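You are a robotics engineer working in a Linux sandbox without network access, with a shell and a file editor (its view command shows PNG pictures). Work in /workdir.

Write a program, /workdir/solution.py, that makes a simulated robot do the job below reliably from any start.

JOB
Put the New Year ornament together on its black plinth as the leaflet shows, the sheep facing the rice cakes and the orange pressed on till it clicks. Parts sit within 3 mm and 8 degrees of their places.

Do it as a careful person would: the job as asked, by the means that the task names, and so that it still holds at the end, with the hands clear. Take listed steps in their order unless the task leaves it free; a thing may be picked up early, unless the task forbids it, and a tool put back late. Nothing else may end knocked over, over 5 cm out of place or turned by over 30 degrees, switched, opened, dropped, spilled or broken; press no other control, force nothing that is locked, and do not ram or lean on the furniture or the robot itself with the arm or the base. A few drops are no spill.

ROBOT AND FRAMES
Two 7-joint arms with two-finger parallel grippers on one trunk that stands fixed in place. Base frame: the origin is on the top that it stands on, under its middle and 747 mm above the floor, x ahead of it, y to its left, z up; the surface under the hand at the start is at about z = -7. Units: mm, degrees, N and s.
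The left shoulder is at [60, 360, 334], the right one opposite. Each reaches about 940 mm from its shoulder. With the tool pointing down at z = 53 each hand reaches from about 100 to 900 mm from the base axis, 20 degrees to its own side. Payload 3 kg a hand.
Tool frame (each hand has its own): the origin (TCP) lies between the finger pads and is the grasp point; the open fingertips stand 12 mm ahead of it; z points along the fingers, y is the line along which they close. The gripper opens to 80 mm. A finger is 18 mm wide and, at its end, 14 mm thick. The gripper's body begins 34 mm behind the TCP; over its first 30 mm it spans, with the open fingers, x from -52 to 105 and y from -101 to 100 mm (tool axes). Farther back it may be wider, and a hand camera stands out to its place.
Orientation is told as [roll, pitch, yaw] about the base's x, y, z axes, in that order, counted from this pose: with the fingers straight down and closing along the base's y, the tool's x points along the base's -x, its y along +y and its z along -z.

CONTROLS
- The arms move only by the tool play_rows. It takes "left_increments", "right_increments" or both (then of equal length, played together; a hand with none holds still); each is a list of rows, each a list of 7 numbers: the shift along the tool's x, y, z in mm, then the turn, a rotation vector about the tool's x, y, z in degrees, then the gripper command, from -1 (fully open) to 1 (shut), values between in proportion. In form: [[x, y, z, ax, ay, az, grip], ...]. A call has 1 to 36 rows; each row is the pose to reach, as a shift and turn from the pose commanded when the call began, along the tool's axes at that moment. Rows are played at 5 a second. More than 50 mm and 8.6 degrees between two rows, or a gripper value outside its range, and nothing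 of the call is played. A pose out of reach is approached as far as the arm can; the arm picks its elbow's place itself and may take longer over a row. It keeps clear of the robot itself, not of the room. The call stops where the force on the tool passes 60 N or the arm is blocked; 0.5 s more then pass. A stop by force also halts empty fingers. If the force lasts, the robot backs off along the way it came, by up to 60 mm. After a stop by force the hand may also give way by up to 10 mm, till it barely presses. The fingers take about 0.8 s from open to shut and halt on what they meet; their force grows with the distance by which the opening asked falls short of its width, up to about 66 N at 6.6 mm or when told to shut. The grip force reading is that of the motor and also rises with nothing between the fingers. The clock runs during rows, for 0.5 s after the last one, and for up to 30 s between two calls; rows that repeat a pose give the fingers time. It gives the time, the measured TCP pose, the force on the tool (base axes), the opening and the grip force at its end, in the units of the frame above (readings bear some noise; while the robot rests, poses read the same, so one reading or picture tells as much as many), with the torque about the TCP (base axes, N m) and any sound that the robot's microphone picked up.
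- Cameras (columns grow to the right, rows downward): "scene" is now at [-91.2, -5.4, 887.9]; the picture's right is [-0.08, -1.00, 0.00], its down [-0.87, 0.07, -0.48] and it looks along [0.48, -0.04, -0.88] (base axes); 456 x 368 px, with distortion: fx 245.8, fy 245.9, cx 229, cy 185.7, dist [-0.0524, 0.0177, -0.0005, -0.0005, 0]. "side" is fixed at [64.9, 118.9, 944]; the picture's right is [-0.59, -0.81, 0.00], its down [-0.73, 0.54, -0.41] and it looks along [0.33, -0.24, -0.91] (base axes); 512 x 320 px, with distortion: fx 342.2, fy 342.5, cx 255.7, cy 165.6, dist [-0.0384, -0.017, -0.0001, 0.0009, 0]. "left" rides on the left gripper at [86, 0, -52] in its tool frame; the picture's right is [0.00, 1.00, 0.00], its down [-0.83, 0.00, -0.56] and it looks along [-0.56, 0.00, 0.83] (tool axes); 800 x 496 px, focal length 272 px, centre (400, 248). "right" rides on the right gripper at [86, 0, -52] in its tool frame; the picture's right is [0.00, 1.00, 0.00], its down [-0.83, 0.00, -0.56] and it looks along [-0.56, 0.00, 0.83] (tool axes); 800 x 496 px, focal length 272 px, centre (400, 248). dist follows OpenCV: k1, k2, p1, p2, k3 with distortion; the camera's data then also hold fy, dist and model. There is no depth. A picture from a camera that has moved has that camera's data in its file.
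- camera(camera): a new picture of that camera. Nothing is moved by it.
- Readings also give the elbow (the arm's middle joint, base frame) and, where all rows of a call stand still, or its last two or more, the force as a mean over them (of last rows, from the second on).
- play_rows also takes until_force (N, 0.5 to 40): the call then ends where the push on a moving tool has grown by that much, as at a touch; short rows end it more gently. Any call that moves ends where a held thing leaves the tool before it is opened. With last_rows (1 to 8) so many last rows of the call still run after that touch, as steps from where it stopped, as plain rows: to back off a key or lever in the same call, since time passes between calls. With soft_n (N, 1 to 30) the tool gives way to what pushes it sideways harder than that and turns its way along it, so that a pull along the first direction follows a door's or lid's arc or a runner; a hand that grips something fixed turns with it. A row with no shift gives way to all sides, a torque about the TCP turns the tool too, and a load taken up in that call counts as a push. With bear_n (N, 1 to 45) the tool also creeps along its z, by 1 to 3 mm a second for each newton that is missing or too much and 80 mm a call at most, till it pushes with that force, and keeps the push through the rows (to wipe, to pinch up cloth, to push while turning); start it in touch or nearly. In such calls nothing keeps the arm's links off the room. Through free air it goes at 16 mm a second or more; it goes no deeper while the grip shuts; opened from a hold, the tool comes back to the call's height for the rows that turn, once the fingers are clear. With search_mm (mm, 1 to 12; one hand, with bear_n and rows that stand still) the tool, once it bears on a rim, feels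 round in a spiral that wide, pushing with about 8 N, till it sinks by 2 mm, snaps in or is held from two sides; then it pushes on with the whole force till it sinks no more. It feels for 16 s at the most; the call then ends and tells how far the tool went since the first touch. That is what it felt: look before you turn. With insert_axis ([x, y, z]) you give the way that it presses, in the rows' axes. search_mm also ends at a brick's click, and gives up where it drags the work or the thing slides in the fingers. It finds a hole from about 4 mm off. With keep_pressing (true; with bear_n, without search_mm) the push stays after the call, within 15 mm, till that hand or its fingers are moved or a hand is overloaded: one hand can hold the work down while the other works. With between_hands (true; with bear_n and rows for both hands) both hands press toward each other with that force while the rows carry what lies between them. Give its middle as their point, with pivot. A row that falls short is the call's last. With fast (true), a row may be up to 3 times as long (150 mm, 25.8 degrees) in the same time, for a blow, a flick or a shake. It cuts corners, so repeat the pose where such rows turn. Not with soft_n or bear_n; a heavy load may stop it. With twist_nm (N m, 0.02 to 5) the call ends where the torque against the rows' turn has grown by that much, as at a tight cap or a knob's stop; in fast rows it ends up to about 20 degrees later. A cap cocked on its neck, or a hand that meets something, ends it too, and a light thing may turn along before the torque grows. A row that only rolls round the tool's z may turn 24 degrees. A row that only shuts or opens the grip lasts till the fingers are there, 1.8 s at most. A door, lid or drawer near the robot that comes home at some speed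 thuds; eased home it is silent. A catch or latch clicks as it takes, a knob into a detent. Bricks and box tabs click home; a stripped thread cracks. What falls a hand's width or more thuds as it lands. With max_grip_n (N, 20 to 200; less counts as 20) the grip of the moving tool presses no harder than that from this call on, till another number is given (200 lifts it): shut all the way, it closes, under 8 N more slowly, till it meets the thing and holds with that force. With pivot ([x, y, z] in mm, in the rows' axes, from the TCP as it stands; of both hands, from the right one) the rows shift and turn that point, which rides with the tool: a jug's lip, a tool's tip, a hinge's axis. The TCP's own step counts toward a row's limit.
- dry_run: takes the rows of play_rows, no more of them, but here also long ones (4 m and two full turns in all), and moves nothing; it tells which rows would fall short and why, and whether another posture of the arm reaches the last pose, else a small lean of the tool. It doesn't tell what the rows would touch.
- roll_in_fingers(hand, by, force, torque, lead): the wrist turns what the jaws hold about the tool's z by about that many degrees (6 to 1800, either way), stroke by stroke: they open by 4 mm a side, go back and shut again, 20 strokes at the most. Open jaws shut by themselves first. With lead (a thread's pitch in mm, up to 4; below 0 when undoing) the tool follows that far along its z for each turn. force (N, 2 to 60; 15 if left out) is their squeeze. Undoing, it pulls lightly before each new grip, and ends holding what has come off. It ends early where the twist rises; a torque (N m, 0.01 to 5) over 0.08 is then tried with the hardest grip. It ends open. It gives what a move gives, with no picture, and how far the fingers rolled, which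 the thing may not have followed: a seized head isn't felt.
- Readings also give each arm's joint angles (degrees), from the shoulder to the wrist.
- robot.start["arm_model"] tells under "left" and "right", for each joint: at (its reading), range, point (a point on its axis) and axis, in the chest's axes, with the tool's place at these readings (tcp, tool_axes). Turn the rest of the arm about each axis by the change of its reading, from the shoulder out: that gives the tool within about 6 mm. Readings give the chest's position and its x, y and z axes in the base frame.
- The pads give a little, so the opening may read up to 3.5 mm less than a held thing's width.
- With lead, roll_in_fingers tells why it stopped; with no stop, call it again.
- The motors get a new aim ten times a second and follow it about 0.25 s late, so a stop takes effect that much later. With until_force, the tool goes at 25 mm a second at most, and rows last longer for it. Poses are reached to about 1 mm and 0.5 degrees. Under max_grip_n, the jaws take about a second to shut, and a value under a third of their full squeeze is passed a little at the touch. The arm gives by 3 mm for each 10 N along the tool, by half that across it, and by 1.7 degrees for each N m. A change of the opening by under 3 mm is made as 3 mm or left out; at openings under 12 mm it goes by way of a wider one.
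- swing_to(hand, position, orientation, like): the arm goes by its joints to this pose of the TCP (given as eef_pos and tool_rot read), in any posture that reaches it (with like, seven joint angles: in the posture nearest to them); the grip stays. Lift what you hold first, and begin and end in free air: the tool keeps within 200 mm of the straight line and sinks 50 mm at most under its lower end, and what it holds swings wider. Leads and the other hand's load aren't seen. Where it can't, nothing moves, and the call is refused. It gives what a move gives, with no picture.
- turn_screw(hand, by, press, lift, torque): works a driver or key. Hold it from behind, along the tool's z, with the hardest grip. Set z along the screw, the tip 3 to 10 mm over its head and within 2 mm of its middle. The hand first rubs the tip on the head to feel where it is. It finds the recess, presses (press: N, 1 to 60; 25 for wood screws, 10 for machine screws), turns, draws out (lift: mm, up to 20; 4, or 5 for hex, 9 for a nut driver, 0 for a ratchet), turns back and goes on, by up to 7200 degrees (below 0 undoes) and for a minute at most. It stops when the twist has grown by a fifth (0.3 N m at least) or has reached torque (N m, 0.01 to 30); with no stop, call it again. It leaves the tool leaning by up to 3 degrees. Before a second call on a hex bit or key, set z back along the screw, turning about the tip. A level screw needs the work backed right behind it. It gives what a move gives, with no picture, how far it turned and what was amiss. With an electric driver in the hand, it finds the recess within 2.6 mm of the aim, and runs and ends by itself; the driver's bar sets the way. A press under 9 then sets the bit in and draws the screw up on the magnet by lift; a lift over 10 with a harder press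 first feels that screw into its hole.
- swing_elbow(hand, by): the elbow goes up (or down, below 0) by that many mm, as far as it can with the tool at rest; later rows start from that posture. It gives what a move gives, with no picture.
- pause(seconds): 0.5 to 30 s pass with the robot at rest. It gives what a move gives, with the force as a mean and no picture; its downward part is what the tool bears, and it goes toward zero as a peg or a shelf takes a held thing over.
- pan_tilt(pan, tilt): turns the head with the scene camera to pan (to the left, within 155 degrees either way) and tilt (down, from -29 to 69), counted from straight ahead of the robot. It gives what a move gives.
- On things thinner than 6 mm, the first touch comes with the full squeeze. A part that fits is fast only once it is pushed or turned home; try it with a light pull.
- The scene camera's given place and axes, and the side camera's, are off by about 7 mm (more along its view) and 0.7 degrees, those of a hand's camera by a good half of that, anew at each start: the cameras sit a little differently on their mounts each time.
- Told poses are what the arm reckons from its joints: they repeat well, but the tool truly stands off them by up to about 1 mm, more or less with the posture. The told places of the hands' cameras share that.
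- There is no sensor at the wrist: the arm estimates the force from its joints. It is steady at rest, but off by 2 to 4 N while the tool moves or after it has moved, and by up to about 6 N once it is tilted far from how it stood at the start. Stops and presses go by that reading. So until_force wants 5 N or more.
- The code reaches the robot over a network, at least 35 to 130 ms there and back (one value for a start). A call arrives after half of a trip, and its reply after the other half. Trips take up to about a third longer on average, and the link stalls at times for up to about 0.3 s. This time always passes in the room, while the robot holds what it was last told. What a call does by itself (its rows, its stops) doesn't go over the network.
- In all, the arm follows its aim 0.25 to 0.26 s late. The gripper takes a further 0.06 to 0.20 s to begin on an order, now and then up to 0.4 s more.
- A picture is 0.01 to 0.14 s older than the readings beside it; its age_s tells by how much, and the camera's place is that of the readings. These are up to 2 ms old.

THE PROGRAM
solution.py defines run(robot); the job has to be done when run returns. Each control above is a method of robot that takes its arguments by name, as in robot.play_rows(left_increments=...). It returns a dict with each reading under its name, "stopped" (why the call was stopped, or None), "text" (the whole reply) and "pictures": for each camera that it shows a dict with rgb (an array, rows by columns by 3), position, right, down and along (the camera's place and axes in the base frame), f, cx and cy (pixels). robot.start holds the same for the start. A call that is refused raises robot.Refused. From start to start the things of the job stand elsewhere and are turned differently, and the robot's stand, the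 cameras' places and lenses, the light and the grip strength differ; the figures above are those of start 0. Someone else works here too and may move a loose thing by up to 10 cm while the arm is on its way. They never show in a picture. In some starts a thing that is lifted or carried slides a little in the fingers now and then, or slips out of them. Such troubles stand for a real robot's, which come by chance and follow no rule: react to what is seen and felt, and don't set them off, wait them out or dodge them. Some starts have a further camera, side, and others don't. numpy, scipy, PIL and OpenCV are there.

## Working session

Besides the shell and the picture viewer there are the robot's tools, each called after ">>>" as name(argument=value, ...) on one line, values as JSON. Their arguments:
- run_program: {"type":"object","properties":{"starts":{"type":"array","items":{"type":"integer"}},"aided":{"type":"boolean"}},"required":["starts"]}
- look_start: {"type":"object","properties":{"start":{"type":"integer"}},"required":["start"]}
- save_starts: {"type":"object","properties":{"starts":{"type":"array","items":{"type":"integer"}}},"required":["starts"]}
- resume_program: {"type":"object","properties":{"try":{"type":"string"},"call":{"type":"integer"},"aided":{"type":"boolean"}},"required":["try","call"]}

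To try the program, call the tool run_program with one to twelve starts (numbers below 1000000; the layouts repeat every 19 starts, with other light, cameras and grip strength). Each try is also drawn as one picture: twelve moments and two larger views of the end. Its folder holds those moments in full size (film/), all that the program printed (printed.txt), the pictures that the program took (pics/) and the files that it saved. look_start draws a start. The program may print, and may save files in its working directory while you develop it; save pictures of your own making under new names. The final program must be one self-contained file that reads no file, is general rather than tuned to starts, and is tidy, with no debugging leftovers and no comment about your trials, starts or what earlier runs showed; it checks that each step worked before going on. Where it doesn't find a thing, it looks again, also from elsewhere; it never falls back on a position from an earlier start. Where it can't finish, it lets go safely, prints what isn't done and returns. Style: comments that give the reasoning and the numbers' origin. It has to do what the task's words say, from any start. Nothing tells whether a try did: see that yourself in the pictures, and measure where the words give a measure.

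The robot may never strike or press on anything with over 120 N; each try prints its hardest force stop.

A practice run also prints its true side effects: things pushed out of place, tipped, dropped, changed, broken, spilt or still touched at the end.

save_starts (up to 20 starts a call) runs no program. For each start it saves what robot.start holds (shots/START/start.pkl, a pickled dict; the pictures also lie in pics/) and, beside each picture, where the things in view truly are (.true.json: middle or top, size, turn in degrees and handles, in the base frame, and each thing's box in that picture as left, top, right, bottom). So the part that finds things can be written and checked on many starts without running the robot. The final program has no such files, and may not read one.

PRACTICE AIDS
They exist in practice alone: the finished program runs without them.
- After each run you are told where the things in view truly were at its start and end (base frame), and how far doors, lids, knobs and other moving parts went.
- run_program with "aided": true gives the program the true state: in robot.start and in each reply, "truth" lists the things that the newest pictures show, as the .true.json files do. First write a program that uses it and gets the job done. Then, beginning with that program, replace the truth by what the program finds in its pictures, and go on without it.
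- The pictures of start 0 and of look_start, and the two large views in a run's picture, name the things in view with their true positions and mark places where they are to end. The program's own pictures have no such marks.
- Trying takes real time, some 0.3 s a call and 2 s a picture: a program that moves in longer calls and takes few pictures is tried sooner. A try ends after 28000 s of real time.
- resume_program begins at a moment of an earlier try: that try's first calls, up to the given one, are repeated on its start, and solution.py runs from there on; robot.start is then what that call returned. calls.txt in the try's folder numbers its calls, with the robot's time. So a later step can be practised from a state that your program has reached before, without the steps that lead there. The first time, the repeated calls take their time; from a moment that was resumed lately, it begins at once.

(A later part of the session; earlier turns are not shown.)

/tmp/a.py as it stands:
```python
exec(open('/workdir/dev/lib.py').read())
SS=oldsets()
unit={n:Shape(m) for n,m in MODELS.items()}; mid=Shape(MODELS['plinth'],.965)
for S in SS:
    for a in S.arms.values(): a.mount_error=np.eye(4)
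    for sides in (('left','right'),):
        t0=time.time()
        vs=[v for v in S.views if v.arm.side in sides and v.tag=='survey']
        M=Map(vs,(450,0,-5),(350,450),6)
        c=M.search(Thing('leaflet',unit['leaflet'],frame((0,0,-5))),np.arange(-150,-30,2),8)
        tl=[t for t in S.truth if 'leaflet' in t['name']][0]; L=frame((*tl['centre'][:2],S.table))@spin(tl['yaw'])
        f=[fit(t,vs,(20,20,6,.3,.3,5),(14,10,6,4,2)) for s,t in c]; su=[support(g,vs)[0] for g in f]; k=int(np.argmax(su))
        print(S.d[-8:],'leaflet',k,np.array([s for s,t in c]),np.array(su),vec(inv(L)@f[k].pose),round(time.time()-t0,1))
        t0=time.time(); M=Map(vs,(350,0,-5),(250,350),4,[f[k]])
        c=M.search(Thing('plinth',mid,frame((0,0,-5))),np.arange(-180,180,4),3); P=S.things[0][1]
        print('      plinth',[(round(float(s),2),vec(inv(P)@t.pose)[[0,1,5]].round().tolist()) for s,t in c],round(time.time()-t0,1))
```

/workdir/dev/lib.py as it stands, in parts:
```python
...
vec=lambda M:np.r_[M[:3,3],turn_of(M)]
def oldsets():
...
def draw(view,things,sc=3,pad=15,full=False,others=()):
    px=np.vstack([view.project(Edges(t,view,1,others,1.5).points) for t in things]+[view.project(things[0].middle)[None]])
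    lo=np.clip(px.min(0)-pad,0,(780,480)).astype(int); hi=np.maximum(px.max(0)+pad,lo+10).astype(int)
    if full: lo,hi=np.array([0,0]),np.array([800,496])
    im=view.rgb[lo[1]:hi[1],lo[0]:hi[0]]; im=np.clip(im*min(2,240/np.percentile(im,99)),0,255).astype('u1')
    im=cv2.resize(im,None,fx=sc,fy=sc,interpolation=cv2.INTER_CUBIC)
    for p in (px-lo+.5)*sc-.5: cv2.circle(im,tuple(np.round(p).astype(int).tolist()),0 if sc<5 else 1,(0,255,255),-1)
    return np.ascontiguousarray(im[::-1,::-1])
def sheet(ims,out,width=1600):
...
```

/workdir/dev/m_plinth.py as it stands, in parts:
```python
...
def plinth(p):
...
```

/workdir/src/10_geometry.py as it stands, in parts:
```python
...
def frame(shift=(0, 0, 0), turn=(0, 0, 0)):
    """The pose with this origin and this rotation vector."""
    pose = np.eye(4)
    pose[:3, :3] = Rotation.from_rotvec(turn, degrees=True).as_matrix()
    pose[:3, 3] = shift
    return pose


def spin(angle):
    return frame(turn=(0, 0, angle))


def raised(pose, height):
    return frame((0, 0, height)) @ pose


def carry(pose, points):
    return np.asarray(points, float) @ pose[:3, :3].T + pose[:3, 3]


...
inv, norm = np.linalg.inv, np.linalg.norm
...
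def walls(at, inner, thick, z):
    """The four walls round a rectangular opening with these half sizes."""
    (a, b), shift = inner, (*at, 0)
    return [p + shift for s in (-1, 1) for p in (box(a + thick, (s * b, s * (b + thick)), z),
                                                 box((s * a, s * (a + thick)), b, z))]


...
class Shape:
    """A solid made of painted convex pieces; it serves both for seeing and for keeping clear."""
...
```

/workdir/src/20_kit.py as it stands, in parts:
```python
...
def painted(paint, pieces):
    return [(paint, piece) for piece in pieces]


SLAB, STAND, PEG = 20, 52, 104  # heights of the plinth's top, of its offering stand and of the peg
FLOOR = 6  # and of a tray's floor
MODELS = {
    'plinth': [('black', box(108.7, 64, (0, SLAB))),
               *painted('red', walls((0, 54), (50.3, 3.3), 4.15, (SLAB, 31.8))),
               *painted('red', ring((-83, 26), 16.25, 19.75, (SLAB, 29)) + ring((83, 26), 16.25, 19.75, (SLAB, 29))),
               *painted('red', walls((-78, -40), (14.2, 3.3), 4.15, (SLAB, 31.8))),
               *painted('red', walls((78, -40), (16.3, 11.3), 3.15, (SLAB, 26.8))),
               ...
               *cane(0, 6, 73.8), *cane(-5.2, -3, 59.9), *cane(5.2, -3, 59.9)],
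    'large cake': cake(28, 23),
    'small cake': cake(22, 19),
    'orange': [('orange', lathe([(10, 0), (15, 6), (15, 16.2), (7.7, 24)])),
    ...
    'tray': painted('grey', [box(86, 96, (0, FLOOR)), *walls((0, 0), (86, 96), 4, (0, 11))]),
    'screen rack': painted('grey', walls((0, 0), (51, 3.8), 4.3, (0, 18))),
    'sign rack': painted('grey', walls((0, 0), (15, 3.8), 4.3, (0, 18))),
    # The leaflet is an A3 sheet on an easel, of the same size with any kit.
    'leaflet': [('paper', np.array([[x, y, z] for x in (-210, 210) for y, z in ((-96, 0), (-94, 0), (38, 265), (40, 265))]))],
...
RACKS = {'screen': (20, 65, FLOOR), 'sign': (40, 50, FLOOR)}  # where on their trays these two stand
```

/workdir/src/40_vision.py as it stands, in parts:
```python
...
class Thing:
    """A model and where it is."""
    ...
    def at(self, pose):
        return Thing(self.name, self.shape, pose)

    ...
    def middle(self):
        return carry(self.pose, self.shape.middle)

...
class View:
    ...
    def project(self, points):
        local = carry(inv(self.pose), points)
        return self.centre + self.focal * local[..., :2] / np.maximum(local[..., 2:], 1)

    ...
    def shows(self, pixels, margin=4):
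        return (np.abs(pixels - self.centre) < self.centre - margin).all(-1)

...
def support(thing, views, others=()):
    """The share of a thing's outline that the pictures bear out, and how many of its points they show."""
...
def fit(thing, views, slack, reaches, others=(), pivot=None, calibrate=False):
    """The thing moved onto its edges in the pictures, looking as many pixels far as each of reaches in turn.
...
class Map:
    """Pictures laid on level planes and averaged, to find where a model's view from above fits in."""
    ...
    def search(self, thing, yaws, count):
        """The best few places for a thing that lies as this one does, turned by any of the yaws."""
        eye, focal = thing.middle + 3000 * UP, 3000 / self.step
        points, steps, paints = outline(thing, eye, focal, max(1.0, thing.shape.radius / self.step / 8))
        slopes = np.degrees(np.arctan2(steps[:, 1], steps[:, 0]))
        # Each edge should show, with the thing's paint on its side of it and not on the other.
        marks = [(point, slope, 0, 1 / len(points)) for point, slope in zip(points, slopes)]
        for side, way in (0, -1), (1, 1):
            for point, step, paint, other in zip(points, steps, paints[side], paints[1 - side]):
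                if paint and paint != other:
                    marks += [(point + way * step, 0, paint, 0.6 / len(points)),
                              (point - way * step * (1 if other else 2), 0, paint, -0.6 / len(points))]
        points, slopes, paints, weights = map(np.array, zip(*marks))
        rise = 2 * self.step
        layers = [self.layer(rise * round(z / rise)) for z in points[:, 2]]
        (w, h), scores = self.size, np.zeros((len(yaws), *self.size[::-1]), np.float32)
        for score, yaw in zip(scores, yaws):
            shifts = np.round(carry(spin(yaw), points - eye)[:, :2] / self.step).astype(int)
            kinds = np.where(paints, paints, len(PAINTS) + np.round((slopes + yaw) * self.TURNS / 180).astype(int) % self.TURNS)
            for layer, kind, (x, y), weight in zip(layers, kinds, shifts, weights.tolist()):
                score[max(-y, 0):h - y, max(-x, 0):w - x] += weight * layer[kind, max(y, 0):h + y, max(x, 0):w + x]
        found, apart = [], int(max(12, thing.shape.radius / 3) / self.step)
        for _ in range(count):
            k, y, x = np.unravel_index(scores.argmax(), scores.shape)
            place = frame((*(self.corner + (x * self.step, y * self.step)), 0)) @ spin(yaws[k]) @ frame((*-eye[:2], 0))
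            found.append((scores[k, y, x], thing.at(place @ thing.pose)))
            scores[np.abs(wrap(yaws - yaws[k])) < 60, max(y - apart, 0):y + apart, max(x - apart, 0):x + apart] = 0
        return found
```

```bash
cd /workdir && python3 - <<'E'
s=open('src/40_vision.py').read()
s=s.replace('''max(1.0, thing.shape.radius / self.step / 8))''','''max(1.0, thing.shape.radius / self.step / 12),
                                       lambda points: points[:, 2] < 150)  # what is higher shows in too few views''')
open('src/40_vision.py','w').write(s)
E
export OMP_NUM_THREADS=1 OPENBLAS_NUM_THREADS=1; time python3 /tmp/a.py 2>&1 | sed 's/np.float64//g'
```

```text
6_start0 leaflet 0 [1.15 0.78 0.77 0.63 0.57 0.57 0.53 0.52] [0.44 0.22 0.27 0.17 0.09 0.22 0.08 0.11] [-5.89 -2.04  8.37 -0.91  0.89 -0.35] 0.6
      plinth [(0.93, [0.0, 3.0, 1.0]), (0.59, [-2.0, -13.0, -179.0]), (0.42, [11.0, -6.0, -91.0])] 1.9
7_start3 leaflet 0 [1.07 0.77 0.76 0.63 0.6  0.57 0.57 0.55] [0.58 0.23 0.2  0.22 0.16 0.12 0.27 0.1 ] [-3.17 -0.13 -8.1  -1.79  0.55 -0.28] 0.6
      plinth [(0.89, [-6.0, -4.0, -2.0]), (0.58, [-7.0, -22.0, 178.0]), (0.39, [-5.0, 46.0, 178.0])] 1.9
7_start4 leaflet 0 [0.85 0.67 0.65 0.59 0.58 0.57 0.57 0.48] [0.67 0.3  0.44 0.28 0.36 0.35 0.28 0.27] [ 0.09  2.11 -6.99 -0.51  0.13  0.36] 0.5
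      plinth [(0.62, [0.0, -3.0, 1.0]), (0.47, [17.0, -86.0, 1.0]), (0.38, [-2.0, -24.0, -179.0])] 1.8
7_start6 leaflet 0 [0.93 0.71 0.64 0.6  0.56 0.53 0.53 0.49] [0.77 0.37 0.43 0.37 0.12 0.1  0.17 0.1 ] [ 5.26 -2.33 -1.03 -1.9  -0.43 -0.36] 0.6
      plinth [(0.88, [2.0, -1.0, -2.0]), (0.54, [-1.0, -22.0, 178.0]), (0.39, [-39.0, -4.0, 2.0])] 1.8
_start10 leaflet 0 [1.05 0.79 0.69 0.66 0.66 0.6  0.57 0.56] [0.53 0.21 0.31 0.11 0.2  0.19 0.44 0.08] [-0.29 -0.61 -1.8  -1.44  0.1   0.04] 0.6
      plinth [(0.9, [-5.0, 4.0, 1.0]), (0.53, [-8.0, -7.0, -179.0]), (0.41, [-12.0, -6.0, 89.0])] 1.9
_start15 leaflet 0 [1.04 0.88 0.81 0.77 0.63 0.61 0.54 0.52] [0.63 0.33 0.28 0.29 0.28 0.12 0.14 0.17] [ 2.79  2.98  0.16 -0.34 -0.51 -0.87] 0.6
      plinth [(0.9, [2.0, 3.0, -1.0]), (0.64, [-1.0, -13.0, 179.0]), (0.45, [4.0, 51.0, 179.0])] 1.8
_start16 leaflet 0 [1.22 0.87 0.78 0.63 0.57 0.57 0.54 0.52] [0.53 0.31 0.28 0.22 0.1  0.09 0.06 0.15] [-1.78 -1.35  3.95 -0.42 -0.06 -0.38] 0.6
      plinth [(0.94, [0.0, 3.0, -1.0]), (0.67, [2.0, -5.0, -177.0]), (0.43, [13.0, -9.0, -93.0])] 1.9
real	0m19.642s
user	0m18.990s
sys	0m0.619s
```

```bash
cd /workdir
python3 - <<'E'
s=open('src/20_kit.py').read()
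s=s.replace('''    'screen rack': painted('grey', walls((0, 0), (51, 3.8), 4.3, (0, 18))),
    'sign rack': painted('grey', walls((0, 0), (15, 3.8), 4.3, (0, 18))),
''','')
s+='''for part, half in ('screen', 51), ('sign', 15):
    MODELS[part + ' tray'] = MODELS['tray'] + painted('grey', walls(RACKS[part][:2], (half, 3.8), 4.3, (FLOOR, 24)))

# The ways that a loose part can lie, as rotation vectors; the first is upright.
ON_SIDE = [(0, 90, 0), (0, -90, 0), (90, 0, 0), (-90, 0, 0)]
RESTS = {'screen': [(0, 0, 0), (90, 0, 0)], 'sign': [(0, 0, 0), (90, 0, 0)],
         'large cake': [(0, 0, 0), (0, 180, 0)], 'small cake': [(0, 0, 0), (0, 180, 0)],
         'orange': [(0, tilt, 0) for tilt in (0, 50, 90, 137, 180)],  # the flats of its profile
         'bamboo': [(0, 0, 0), *ON_SIDE],
         'sheep': [(0, 0, 0), *ON_SIDE, (0, 165, 0)]}
ROUND = ('large cake', 'small cake', 'orange')
'''
open('src/20_kit.py','w').write(s)
E
cat > src/45_scene.py <<'E'


# ---------------------------------------------------------------- what is where

FOUND, DOUBTED = 0.3, 0.2  # a thing in its place has a support of about 0.5, a mere guess of about 0.1


class Scene:
    """The table and the things on it, as last seen."""

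    def __init__(self):
        self.table = -5.0  # the middle of its range, until it is measured
        self.leaflet = self.plinth = None
        self.trays, self.loose, self.placed = [], [], []
        self.resize(0.965)

    def resize(self, scale):
        self.scale = scale
        self.shapes = {name: Shape(model, 1 if name in ('leaflet', 'easel') else scale) for name, model in MODELS.items()}

    def new(self, name, turn=(0, 0, 0), floor=0.0):
        """A thing turned like that, with its lowest point that far over the table."""
        shape, pose = self.shapes[name], frame(turn=turn)
        return Thing(name, shape, raised(pose, self.table + floor - carry(pose, shape.corners)[:, 2].min()))

    def others(self, *things):
        return [t for t in (self.plinth, *self.trays, *self.loose, *self.placed) if t and t not in things]

    def move_plinth(self, pose):
        for part in self.placed:
            part.pose = pose @ inv(self.plinth.pose) @ part.pose
        self.plinth.pose = pose

    def grounded(self, thing):
        """The thing let down on to the table, a tray's floor or the plinth, whichever is under its middle."""
        floor = self.table
        for base, height in [(tray, FLOOR) for tray in self.trays] + [(self.plinth, SLAB)]:
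            if base and base.name != thing.name and thing.name in RESTS:
                if (np.abs(carry(inv(base.pose), thing.middle)[:2]) < base.shape.corners.max(0)[:2]).all():
                    floor = self.table + height * self.scale
        return thing.at(raised(thing.pose, floor - carry(thing.pose, thing.shape.corners)[:, 2].min()))

    def settle(self, thing, views, others, off=6.0):
        """Fit a resting thing that is up to off mm out; gives its support and the thing."""
        views = sorted((v for v in views if v.shows(v.project(thing.middle), -thing.shape.radius)),
                       key=lambda v: norm(v.pose[:3, 3] - thing.middle))[:4]
        if not views:
            return 0, thing
        axis = thing.pose[:3, 2]
        rolls = thing.name in ('bamboo', 'orange') and abs(axis[2]) < 0.3
        tilt = 0.3 if abs(axis[2]) > 0.99 else 4
        pivot = frame(thing.middle) @ spin(np.degrees(np.arctan2(axis[1], axis[0])))
        slack = off, off, 0.6, 30 if rolls else tilt, tilt, 12 * min(1, 50 / thing.shape.radius)
        reach = np.clip(off * views[0].focal / norm(views[0].pose[:3, 3] - thing.middle), 3, 14)
        thing = fit(thing, views, slack, np.geomspace(reach, 1.5, 5), others, pivot)
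        return support(thing, views, others)[0], thing

    def find(self, name, chart, others, yaws=None):
        """The likeliest place on the chart for a thing of that name, lying any way; gives its support and it."""
        guesses = []
        for turn in RESTS.get(name, [(0, 0, 0)]):
            thing = self.new(name, turn, FLOOR / 2 if name in RESTS else 0)
            step = min(30, np.degrees(1.5 * chart.step / np.abs(thing.shape.corners[:, :2]).max()))
            turns = np.zeros(1) if name in ROUND and turn[1] % 180 == 0 else np.arange(*(yaws or (-180, 180)), step)
            guesses += [(score + 0.1 * (turn == (0, 0, 0)), t) for score, t in chart.search(thing, turns, 8)]
        alike = [o for o in others if (o.name in RESTS) == (name in RESTS)]
        guesses = [t for _, t in sorted(guesses, key=lambda g: -g[0]) if all(norm(t.middle - o.middle) > 18 for o in alike)]
        fits = [self.settle(self.grounded(t), chart.views, others, 2 * chart.step) for t in guesses[:10]]
        # Parts mostly stand upright, so another rest has to be clearly better.
        return max(fits, key=lambda f: f[0] + 0.04 * f[1].pose[2, 2], default=(0, None))

    def chart(self, views, centre=(370, 0), half=(290, 640), step=3.0):
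        """A map of that part of the table, leaving out the leaflet, which has pictures of all the parts."""
        return Map(views, (*centre[:2], self.table), np.array(half), step, [self.leaflet] if self.leaflet else [])

    def find_racked(self, chart):
        """Find the two trays, and from them the screen and the sign in their racks."""
        trays = []
        for _ in range(2):
            score, tray = self.find('tray', chart, [self.plinth, *trays], (0, 180))
            if score > DOUBTED:
                trays.append(tray)
        self.trays = list(trays)
        for name, rack in RACKS.items():
            options = []
            for tray, turn in itertools.product(trays, (0, 180)):
                whole = Thing(name + ' tray', self.shapes[name + ' tray'], tray.pose @ spin(turn))
                part = Thing(name, self.shapes[name], whole.pose @ frame(np.multiply(rack, self.scale)))
                score, part = self.settle(part, chart.views, [whole, *self.loose], 2)
                options.append((score + support(whole, chart.views, [part, *self.loose])[0], score, tray, whole, part))
            if options:
                _, score, tray, whole, part = max(options, key=lambda option: option[0])
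                if score > DOUBTED:
                    trays.remove(tray)
                    self.trays[self.trays.index(tray)] = whole
                    self.loose.append(part)
E
cat > /tmp/a.py <<'E'
exec(open('/workdir/dev/lib.py').read())
SS=oldsets()
for S in SS:
    sc=Scene(); sc.table=S.table; sc.resize(S.scale); t0=time.time()
    vs=[v for v in S.views if v.tag in('survey',)]
    s,sc.leaflet=sc.find('leaflet',sc.chart(vs,(450,0),(350,450),6),[],(-150,-30))
    tl=[t for t in S.truth if 'leaflet' in t['name']][0]; L=frame((*tl['centre'][:2],S.table))@spin(tl['yaw'])
    f=fit(sc.leaflet,[v for v in S.views if v.tag in('survey','plinth')],(5,5,.3,3,.1,2),(6,4,3,2,2),pivot=L@frame((0,-96,0)))
    print(S.d[-8:],'leaflet',round(s,2),vec(inv(L@frame((0,-96,0)))@f.pose@frame((0,-96,0))))
    sc.plinth=Thing('plinth',sc.shapes['plinth'],S.things[0][1])
    vs=[v for v in S.views if v.tag in('survey','plinth')]
    M=sc.chart(vs); sc.find_racked(M)
    def rep(s,t):
        c=[P for n,P in S.things if n==t.name]; 
        if not c: return f'{t.name} ?'
        e=min((vec(inv(P)@t.pose) for P in c),key=lambda e:norm(e[:3])); 
        return f'{t.name} {s:.2f} {norm(e[:3]):.1f}mm {0 if t.name in ROUND else e[5]:.0f} {norm(e[3:5]):.0f}'
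    out=[f'{t.name} {support(t,vs)[0]:.2f}' for t in sc.trays]+[rep(support(t,vs,sc.others(t))[0],t) for t in sc.loose]
    for n in ('large cake','small cake','orange','bamboo','bamboo','sheep'):
        s,t=sc.find(n,M,sc.others()); out.append(rep(s,t)); sc.loose.append(t)
    out.append('| next best '+' '.join('%.2f'%sc.find(n,M,sc.others())[0] for n in ('large cake','small cake','orange','bamboo','sheep')))
    print('   ','; '.join(out),round(time.time()-t0))
E
export OMP_NUM_THREADS=1 OPENBLAS_NUM_THREADS=1; time python3 /tmp/a.py 2>&1 | sed 's/np.float64//g'
```

```text
6_start0 leaflet 0.92 [-0.46 -0.19  5.19 -2.88  0.08 -0.3 ]
    sign tray 0.61; screen tray 0.35; screen 0.64 0.9mm 0 0; sign 0.71 0.7mm 0 0; large cake 0.86 0.3mm 0 1; small cake 0.76 0.2mm 0 0; orange 0.62 0.8mm 0 0; bamboo 0.68 0.6mm -0 0; bamboo 0.65 0.4mm -1 0; sheep 0.49 0.4mm 0 0; | next best 0.07 0.06 0.15 0.12 0.10 27
7_start3 leaflet 0.86 [ 0.67  0.09  5.29 -2.85 -0.02 -0.17]
    sign tray 0.50; screen tray 0.34; screen 0.38 2.1mm 0 0; sign 0.71 0.5mm 0 0; large cake 0.67 0.7mm 0 0; small cake 0.69 0.9mm 0 0; orange 0.64 1.0mm 0 0; bamboo 0.55 1.2mm -1 0; bamboo 0.43 1.4mm -2 0; sheep 0.09 357.1mm 26 88; | next best 0.17 0.19 0.13 0.06 0.05 27
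7_start4 leaflet 0.82 [ 0.92 -0.99  6.36 -3.2   0.18  0.73]
    sign tray 0.49; screen tray 0.40; screen 0.52 1.6mm -1 1; sign 0.47 3.6mm -0 0; large cake 0.80 0.9mm 0 0; small cake 0.64 1.0mm 0 0; orange 0.66 22.1mm 0 180; bamboo 0.58 662.7mm 42 0; bamboo 0.53 1.9mm -1 0; sheep 0.07 280.7mm 161 0; | next best 0.10 0.05 0.08 0.17 0.06 25
7_start6 leaflet 0.77 [ 0.05 -0.34  4.79 -2.51  0.07  0.02]
    sign tray 0.50; screen tray 0.36; screen 0.65 1.2mm -0 0; sign 0.72 0.7mm 0 0; large cake 0.80 0.4mm 0 0; small cake 0.68 1.4mm 0 0; orange 0.77 1.0mm 0 0; bamboo 0.67 0.9mm -2 0; bamboo 0.05 252.1mm -24 0; sheep 0.15 262.7mm -57 97; | next best 0.17 0.25 0.20 0.09 0.15 25
_start10 leaflet 0.85 [ 0.77  0.21  5.46 -2.78  0.13  0.44]
    screen tray 0.42; sign tray 0.43; screen 0.39 3.0mm -0 1; sign 0.73 0.9mm 1 0; large cake 0.81 1.0mm 0 0; small cake 0.47 0.6mm 0 0; orange 0.61 1.1mm 0 0; bamboo 0.64 0.9mm 0 0; bamboo 0.52 1.7mm 78 0; sheep 0.13 778.0mm -151 0; | next best 0.08 0.08 0.14 0.10 0.08 25
_start15 leaflet 0.77 [-1.17  0.34  5.27 -1.81 -0.11 -0.54]
    sign tray 0.54; tray 0.29; sign 0.64 0.8mm -3 1; large cake 0.77 1.4mm 0 0; small cake 0.38 2.8mm 0 0; orange 0.73 0.2mm 0 0; bamboo 0.51 0.6mm -11 0; bamboo 0.06 342.1mm -13 0; sheep 0.07 284.8mm -106 0; | next best 0.16 0.08 0.15 0.07 0.17 28
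_start16 leaflet 0.73 [ 0.65 -0.31  5.44 -2.78  0.01 -0.22]
    sign tray 0.52; tray 0.39; sign 0.64 0.3mm 0 0; large cake 0.72 0.6mm 0 0; small cake 0.67 0.9mm 0 0; orange 0.15 372.5mm 0 0; bamboo 0.60 1.3mm 2 0; bamboo 0.47 704.9mm -93 0; sheep 0.10 276.3mm -108 0; | next best 0.04 0.04 0.06 0.06 0.07 25
real	3m4.782s
user	3m3.770s
sys	0m0.850s
```

```bash
cd /workdir && ls -la . src dev && cat src/10_geometry.py
```

```text
.:
total 64
drwxr-xr-x 10 agent agent  4096 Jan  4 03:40 .
drwxr-xr-x 22 root  root   4096 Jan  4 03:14 ..
drwxr-xr-x  2 agent agent  4096 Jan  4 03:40 __pycache__
drwxr-xr-x  2 agent agent  4096 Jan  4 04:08 dev
drwxr-xr-x  2 agent agent  4096 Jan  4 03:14 pics
drwxr-xr-x 16 agent agent  4096 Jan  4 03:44 runs
drwxr-xr-x 41 agent agent  4096 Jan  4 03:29 shots
-rw-r--r--  1 agent agent 18268 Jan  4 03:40 solution.py
drwxr-xr-x  2 agent agent  4096 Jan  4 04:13 src
drwxr-xr-x  3 agent agent  4096 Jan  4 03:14 start0
drwxr-xr-x  2 agent agent  4096 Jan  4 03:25 v

dev:
total 116
drwxr-xr-x  2 agent agent 4096 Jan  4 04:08 .
drwxr-xr-x 10 agent agent 4096 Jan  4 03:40 ..
-rw-r--r--  1 agent agent 8024 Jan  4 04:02 boot.py
-rwxr-xr-x  1 agent agent   88 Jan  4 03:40 build.sh
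-rw-r--r--  1 agent agent 4762 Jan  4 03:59 cal.pkl
-rw-r--r--  1 agent agent 4008 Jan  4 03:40 collect.py
-rw-r--r--  1 agent agent  606 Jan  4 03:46 crops.py
-rw-r--r--  1 agent agent  356 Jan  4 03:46 data.py
-rw-r--r--  1 agent agent 2937 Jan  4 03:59 fit_bamboodecoration.pkl
-rw-r--r--  1 agent agent 2168 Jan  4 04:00 fit_claysheep.pkl
-rw-r--r--  1 agent agent 1794 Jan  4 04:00 fit_goldscreen.pkl
-rw-r--r--  1 agent agent 1698 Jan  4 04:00 fit_greetingsign.pkl
-rw-r--r--  1 agent agent 1759 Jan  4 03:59 fit_largecake.pkl
-rw-r--r--  1 agent agent 1650 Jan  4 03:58 fit_riceboard.pkl
-rw-r--r--  1 agent agent 1759 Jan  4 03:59 fit_smallcake.pkl
-rw-r--r--  1 agent agent 1917 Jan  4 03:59 fit_woodenorange.pkl
-rw-r--r--  1 agent agent 1241 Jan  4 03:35 g1.py
-rw-r--r--  1 agent agent  377 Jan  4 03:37 g2.py
-rw-r--r--  1 agent agent 1370 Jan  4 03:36 k1.py
-rw-r--r--  1 agent agent 2462 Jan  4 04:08 lib.py
-rw-r--r--  1 agent agent 2127 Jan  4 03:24 lib0.py
-rw-r--r--  1 agent agent 4289 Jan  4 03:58 m_parts.py
-rw-r--r--  1 agent agent 2752 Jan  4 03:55 m_plinth.py
-rw-r--r--  1 agent agent  445 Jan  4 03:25 mont.py
-rw-r--r--  1 agent agent 1033 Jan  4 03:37 rect.py
-rw-r--r--  1 agent agent 1149 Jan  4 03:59 sets.py

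src:
total 60
drwxr-xr-x  2 agent agent  4096 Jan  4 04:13 .
drwxr-xr-x 10 agent agent  4096 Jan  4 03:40 ..
-rw-r--r--  1 agent agent  6951 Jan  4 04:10 10_geometry.py
-rw-r--r--  1 agent agent  4295 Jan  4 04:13 20_kit.py
-rw-r--r--  1 agent agent  9095 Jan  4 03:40 30_arm.py
-rw-r--r--  1 agent agent 15691 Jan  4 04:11 40_vision.py
-rw-r--r--  1 agent agent  5436 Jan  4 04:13 45_scene.py
import itertools

import cv2
import numpy as np
from scipy.spatial import ConvexHull, cKDTree
from scipy.spatial.transform import Rotation


# ---------------------------------------------------------------- geometry
# A pose is a 4 x 4 matrix; lengths are in mm and angles in degrees.

def frame(shift=(0, 0, 0), turn=(0, 0, 0)):
    """The pose with this origin and this rotation vector."""
    pose = np.eye(4)
    pose[:3, :3] = Rotation.from_rotvec(turn, degrees=True).as_matrix()
    pose[:3, 3] = shift
    return pose


def spin(angle):
    return frame(turn=(0, 0, angle))


def raised(pose, height):
    return frame((0, 0, height)) @ pose


def carry(pose, points):
    return np.asarray(points, float) @ pose[:3, :3].T + pose[:3, 3]


def turn_of(pose):
    return Rotation.from_matrix(pose[:3, :3]).as_rotvec(degrees=True)


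def heading(pose):
    return np.degrees(np.arctan2(pose[1, 0], pose[0, 0]))


def angle_between(a, b):
    return np.degrees(np.arctan2(np.linalg.norm(np.cross(a, b)), np.dot(a, b)))


def turn_between(a, b):
    """The shortest rotation vector that takes direction a to direction b."""
    axis = np.cross(a, b)
    return axis / max(norm(axis), 1e-9) * angle_between(a, b)


def wrap(angle):
    return (angle + 180) % 360 - 180


inv, norm = np.linalg.inv, np.linalg.norm
UP = np.array([0., 0., 1.])
DOWN = np.diag([-1., 1., -1., 1.])  # the tool's axes at roll = pitch = yaw = 0


def box(x, y, z):
    """Corners of a box; each side is a (from, to) pair, or one number for that much either way."""
    return np.array(list(itertools.product(*[(-a, a) if np.isscalar(a) else a for a in (x, y, z)])), float)


def lathe(profile, at=(0, 0), sides=24):
    """Points of the solid that a list of (radius, height) sweeps round an upright axis."""
    a = np.arange(sides) * 2 * np.pi / sides
    return np.vstack([np.c_[at[0] + r * np.cos(a), at[1] + r * np.sin(a), np.full(sides, z)] for r, z in profile])


def lump(centre, radii, power):
    """Points of a rounded box: a ball at power 1, boxier towards 0."""
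    ball = lathe([(np.cos(a), np.sin(a)) for a in np.radians([-75, -45, -15, 15, 45, 75])], sides=12)
    ball = carry(spin(15), ball)
    return centre + radii * np.sign(ball) * np.abs(ball) ** power


def walls(at, inner, thick, z):
    """The four walls round a rectangular opening with these half sizes."""
    (a, b), shift = inner, (*at, 0)
    return [p + shift for s in (-1, 1) for p in (box(a + thick, (s * b, s * (b + thick)), z),
                                                 box((s * a, s * (a + thick)), b, z))]


def ring(at, inner, outer, z, sides=24):
    points = lathe([(r, h) for r in (inner, outer) for h in z], at, sides).reshape(4, sides, 3)
    return [points[:, [k - 1, k]].reshape(-1, 3) for k in range(sides)]


# The range of each paint in three measures that light and camera change little: the logarithms of
# red / green, of green / blue, and of the brightness against the picture's white.
PAINTS = {'any': ((-9, 0.15, 9), (-9, 0.25, 9), (-9, -0.5, 9)),  # least, typical, most; typical is a table top
          'red': ((0.55, 1.0, 9), (-9, 0.15, 0.55), (-9, -0.7, 9)),
          'orange': ((0.33, 0.5, 0.85), (0.48, 0.9, 9), (-1.0, -0.2, 9)),
          'gold': ((0.03, 0.2, 0.33), (0.45, 0.7, 9), (-0.9, -0.25, 9)),
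          'green': ((-9, -0.2, -0.09), (0.3, 0.7, 9), (-9, -0.7, 9)),
          'pine': ((-9, -0.15, -0.05), (0.1, 0.35, 9), (-9, -0.95, -0.3)),
          'cream': ((-0.12, 0.02, 0.15), (0.12, 0.25, 0.45), (-0.25, 0.15, 9)),
          'white': ((-0.15, 0, 0.1), (-0.15, 0.04, 0.17), (-0.05, 0.15, 9)),
          'paper': ((-0.15, 0, 0.1), (-0.15, 0.04, 0.14), (-0.6, 0, 9)),
          'black': ((-0.05, 0.1, 0.22), (-0.1, 0.08, 0.3), (-9, -1.15, -0.75)),
          'dark': ((-9, 0.1, 9), (-9, 0.2, 9), (-9, -1.2, -0.6)),
          'wood': ((0.04, 0.15, 0.3), (0.13, 0.3, 0.65), (-1.2, -0.3, 0.35)),
          'grey': ((0, 0.08, 0.16), (0.08, 0.18, 0.32), (-1.1, -0.4, 0.1))}


class Shape:
    """A solid made of painted convex pieces; it serves both for seeing and for keeping clear."""

    def __init__(self, pieces, scale=1.0):
        self.paints = np.array([list(PAINTS).index(paint) for paint, _ in pieces])
        self.pieces = [np.asarray(points, float) * scale for _, points in pieces]
        planes, edges, triangles = [], [], []
        for k, points in enumerate(self.pieces):
            hull = ConvexHull(points)
            faces = hull.equations
            planes.append(faces[np.unique(faces.round(4), axis=0, return_index=True)[1]])
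            triangles.append(points[hull.simplices])
            for corner in range(3):
                other = hull.neighbors[:, corner]
                real = (other > np.arange(len(faces))) & ((faces[:, :3] * faces[other, :3]).sum(1) < 1 - 1e-6)
                ends = points[np.delete(hull.simplices[real], corner, 1)].reshape(-1, 6)
                edges.append(np.c_[ends, faces[real], faces[other[real]], np.full(len(ends), k)])
        self.first = np.cumsum([0] + [len(p) for p in planes[:-1]])
        self.planes = np.vstack(planes).astype(np.float32)
        self.edges = np.vstack(edges)  # two ends, the two planes that meet there, the piece
        self.triangles = np.vstack(triangles)
        self.corners = np.unique(self.triangles.reshape(-1, 3), axis=0)
        self.middle = (self.corners.min(0) + self.corners.max(0)) / 2
        self.radius = norm(self.corners - self.middle, axis=1).max()

    def distance(self, points):
        """Signed distance of points from the solid (a little too small off its corners)."""
        heights = points.astype(np.float32) @ self.planes[:, :3].T + self.planes[:, 3]
        return np.maximum.reduceat(heights, self.first, axis=1).min(1)

    def cast(self, origin, rays):
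        """For each ray, how many of its lengths away it meets the solid (or inf), the piece and the face."""
        slope = rays.astype(np.float32) @ self.planes[:, :3].T
        slope[slope == 0] = 1e-9
        reach = -(self.planes[:, :3] @ origin.astype(np.float32) + self.planes[:, 3]) / slope
        inward = np.where(slope < 0, reach, 0)
        enter = np.maximum.reduceat(inward, self.first, axis=1)
        leave = np.minimum.reduceat(np.where(slope > 0, reach, np.inf), self.first, axis=1)
        enter[(enter >= leave) | (enter <= 0)] = np.inf
        nearest = enter.min(1)
        return nearest, enter.argmin(1), (inward == nearest[:, None]).argmax(1)

    def cloud(self, spacing):
        """Points all over the surface, about that far apart."""
        points = []
        for a, b, c in self.triangles:
            n = int(max(norm(a - b), norm(b - c), norm(c - a)) / spacing * 1.5) + 1
            i, j = np.triu_indices(n + 1)
            points.append(a + np.outer(i / n, b - a) + np.outer(1 - j / n, c - a))
        points = np.vstack(points)
        return points[np.unique(np.round(points / spacing), axis=0, return_index=True)[1]]
```

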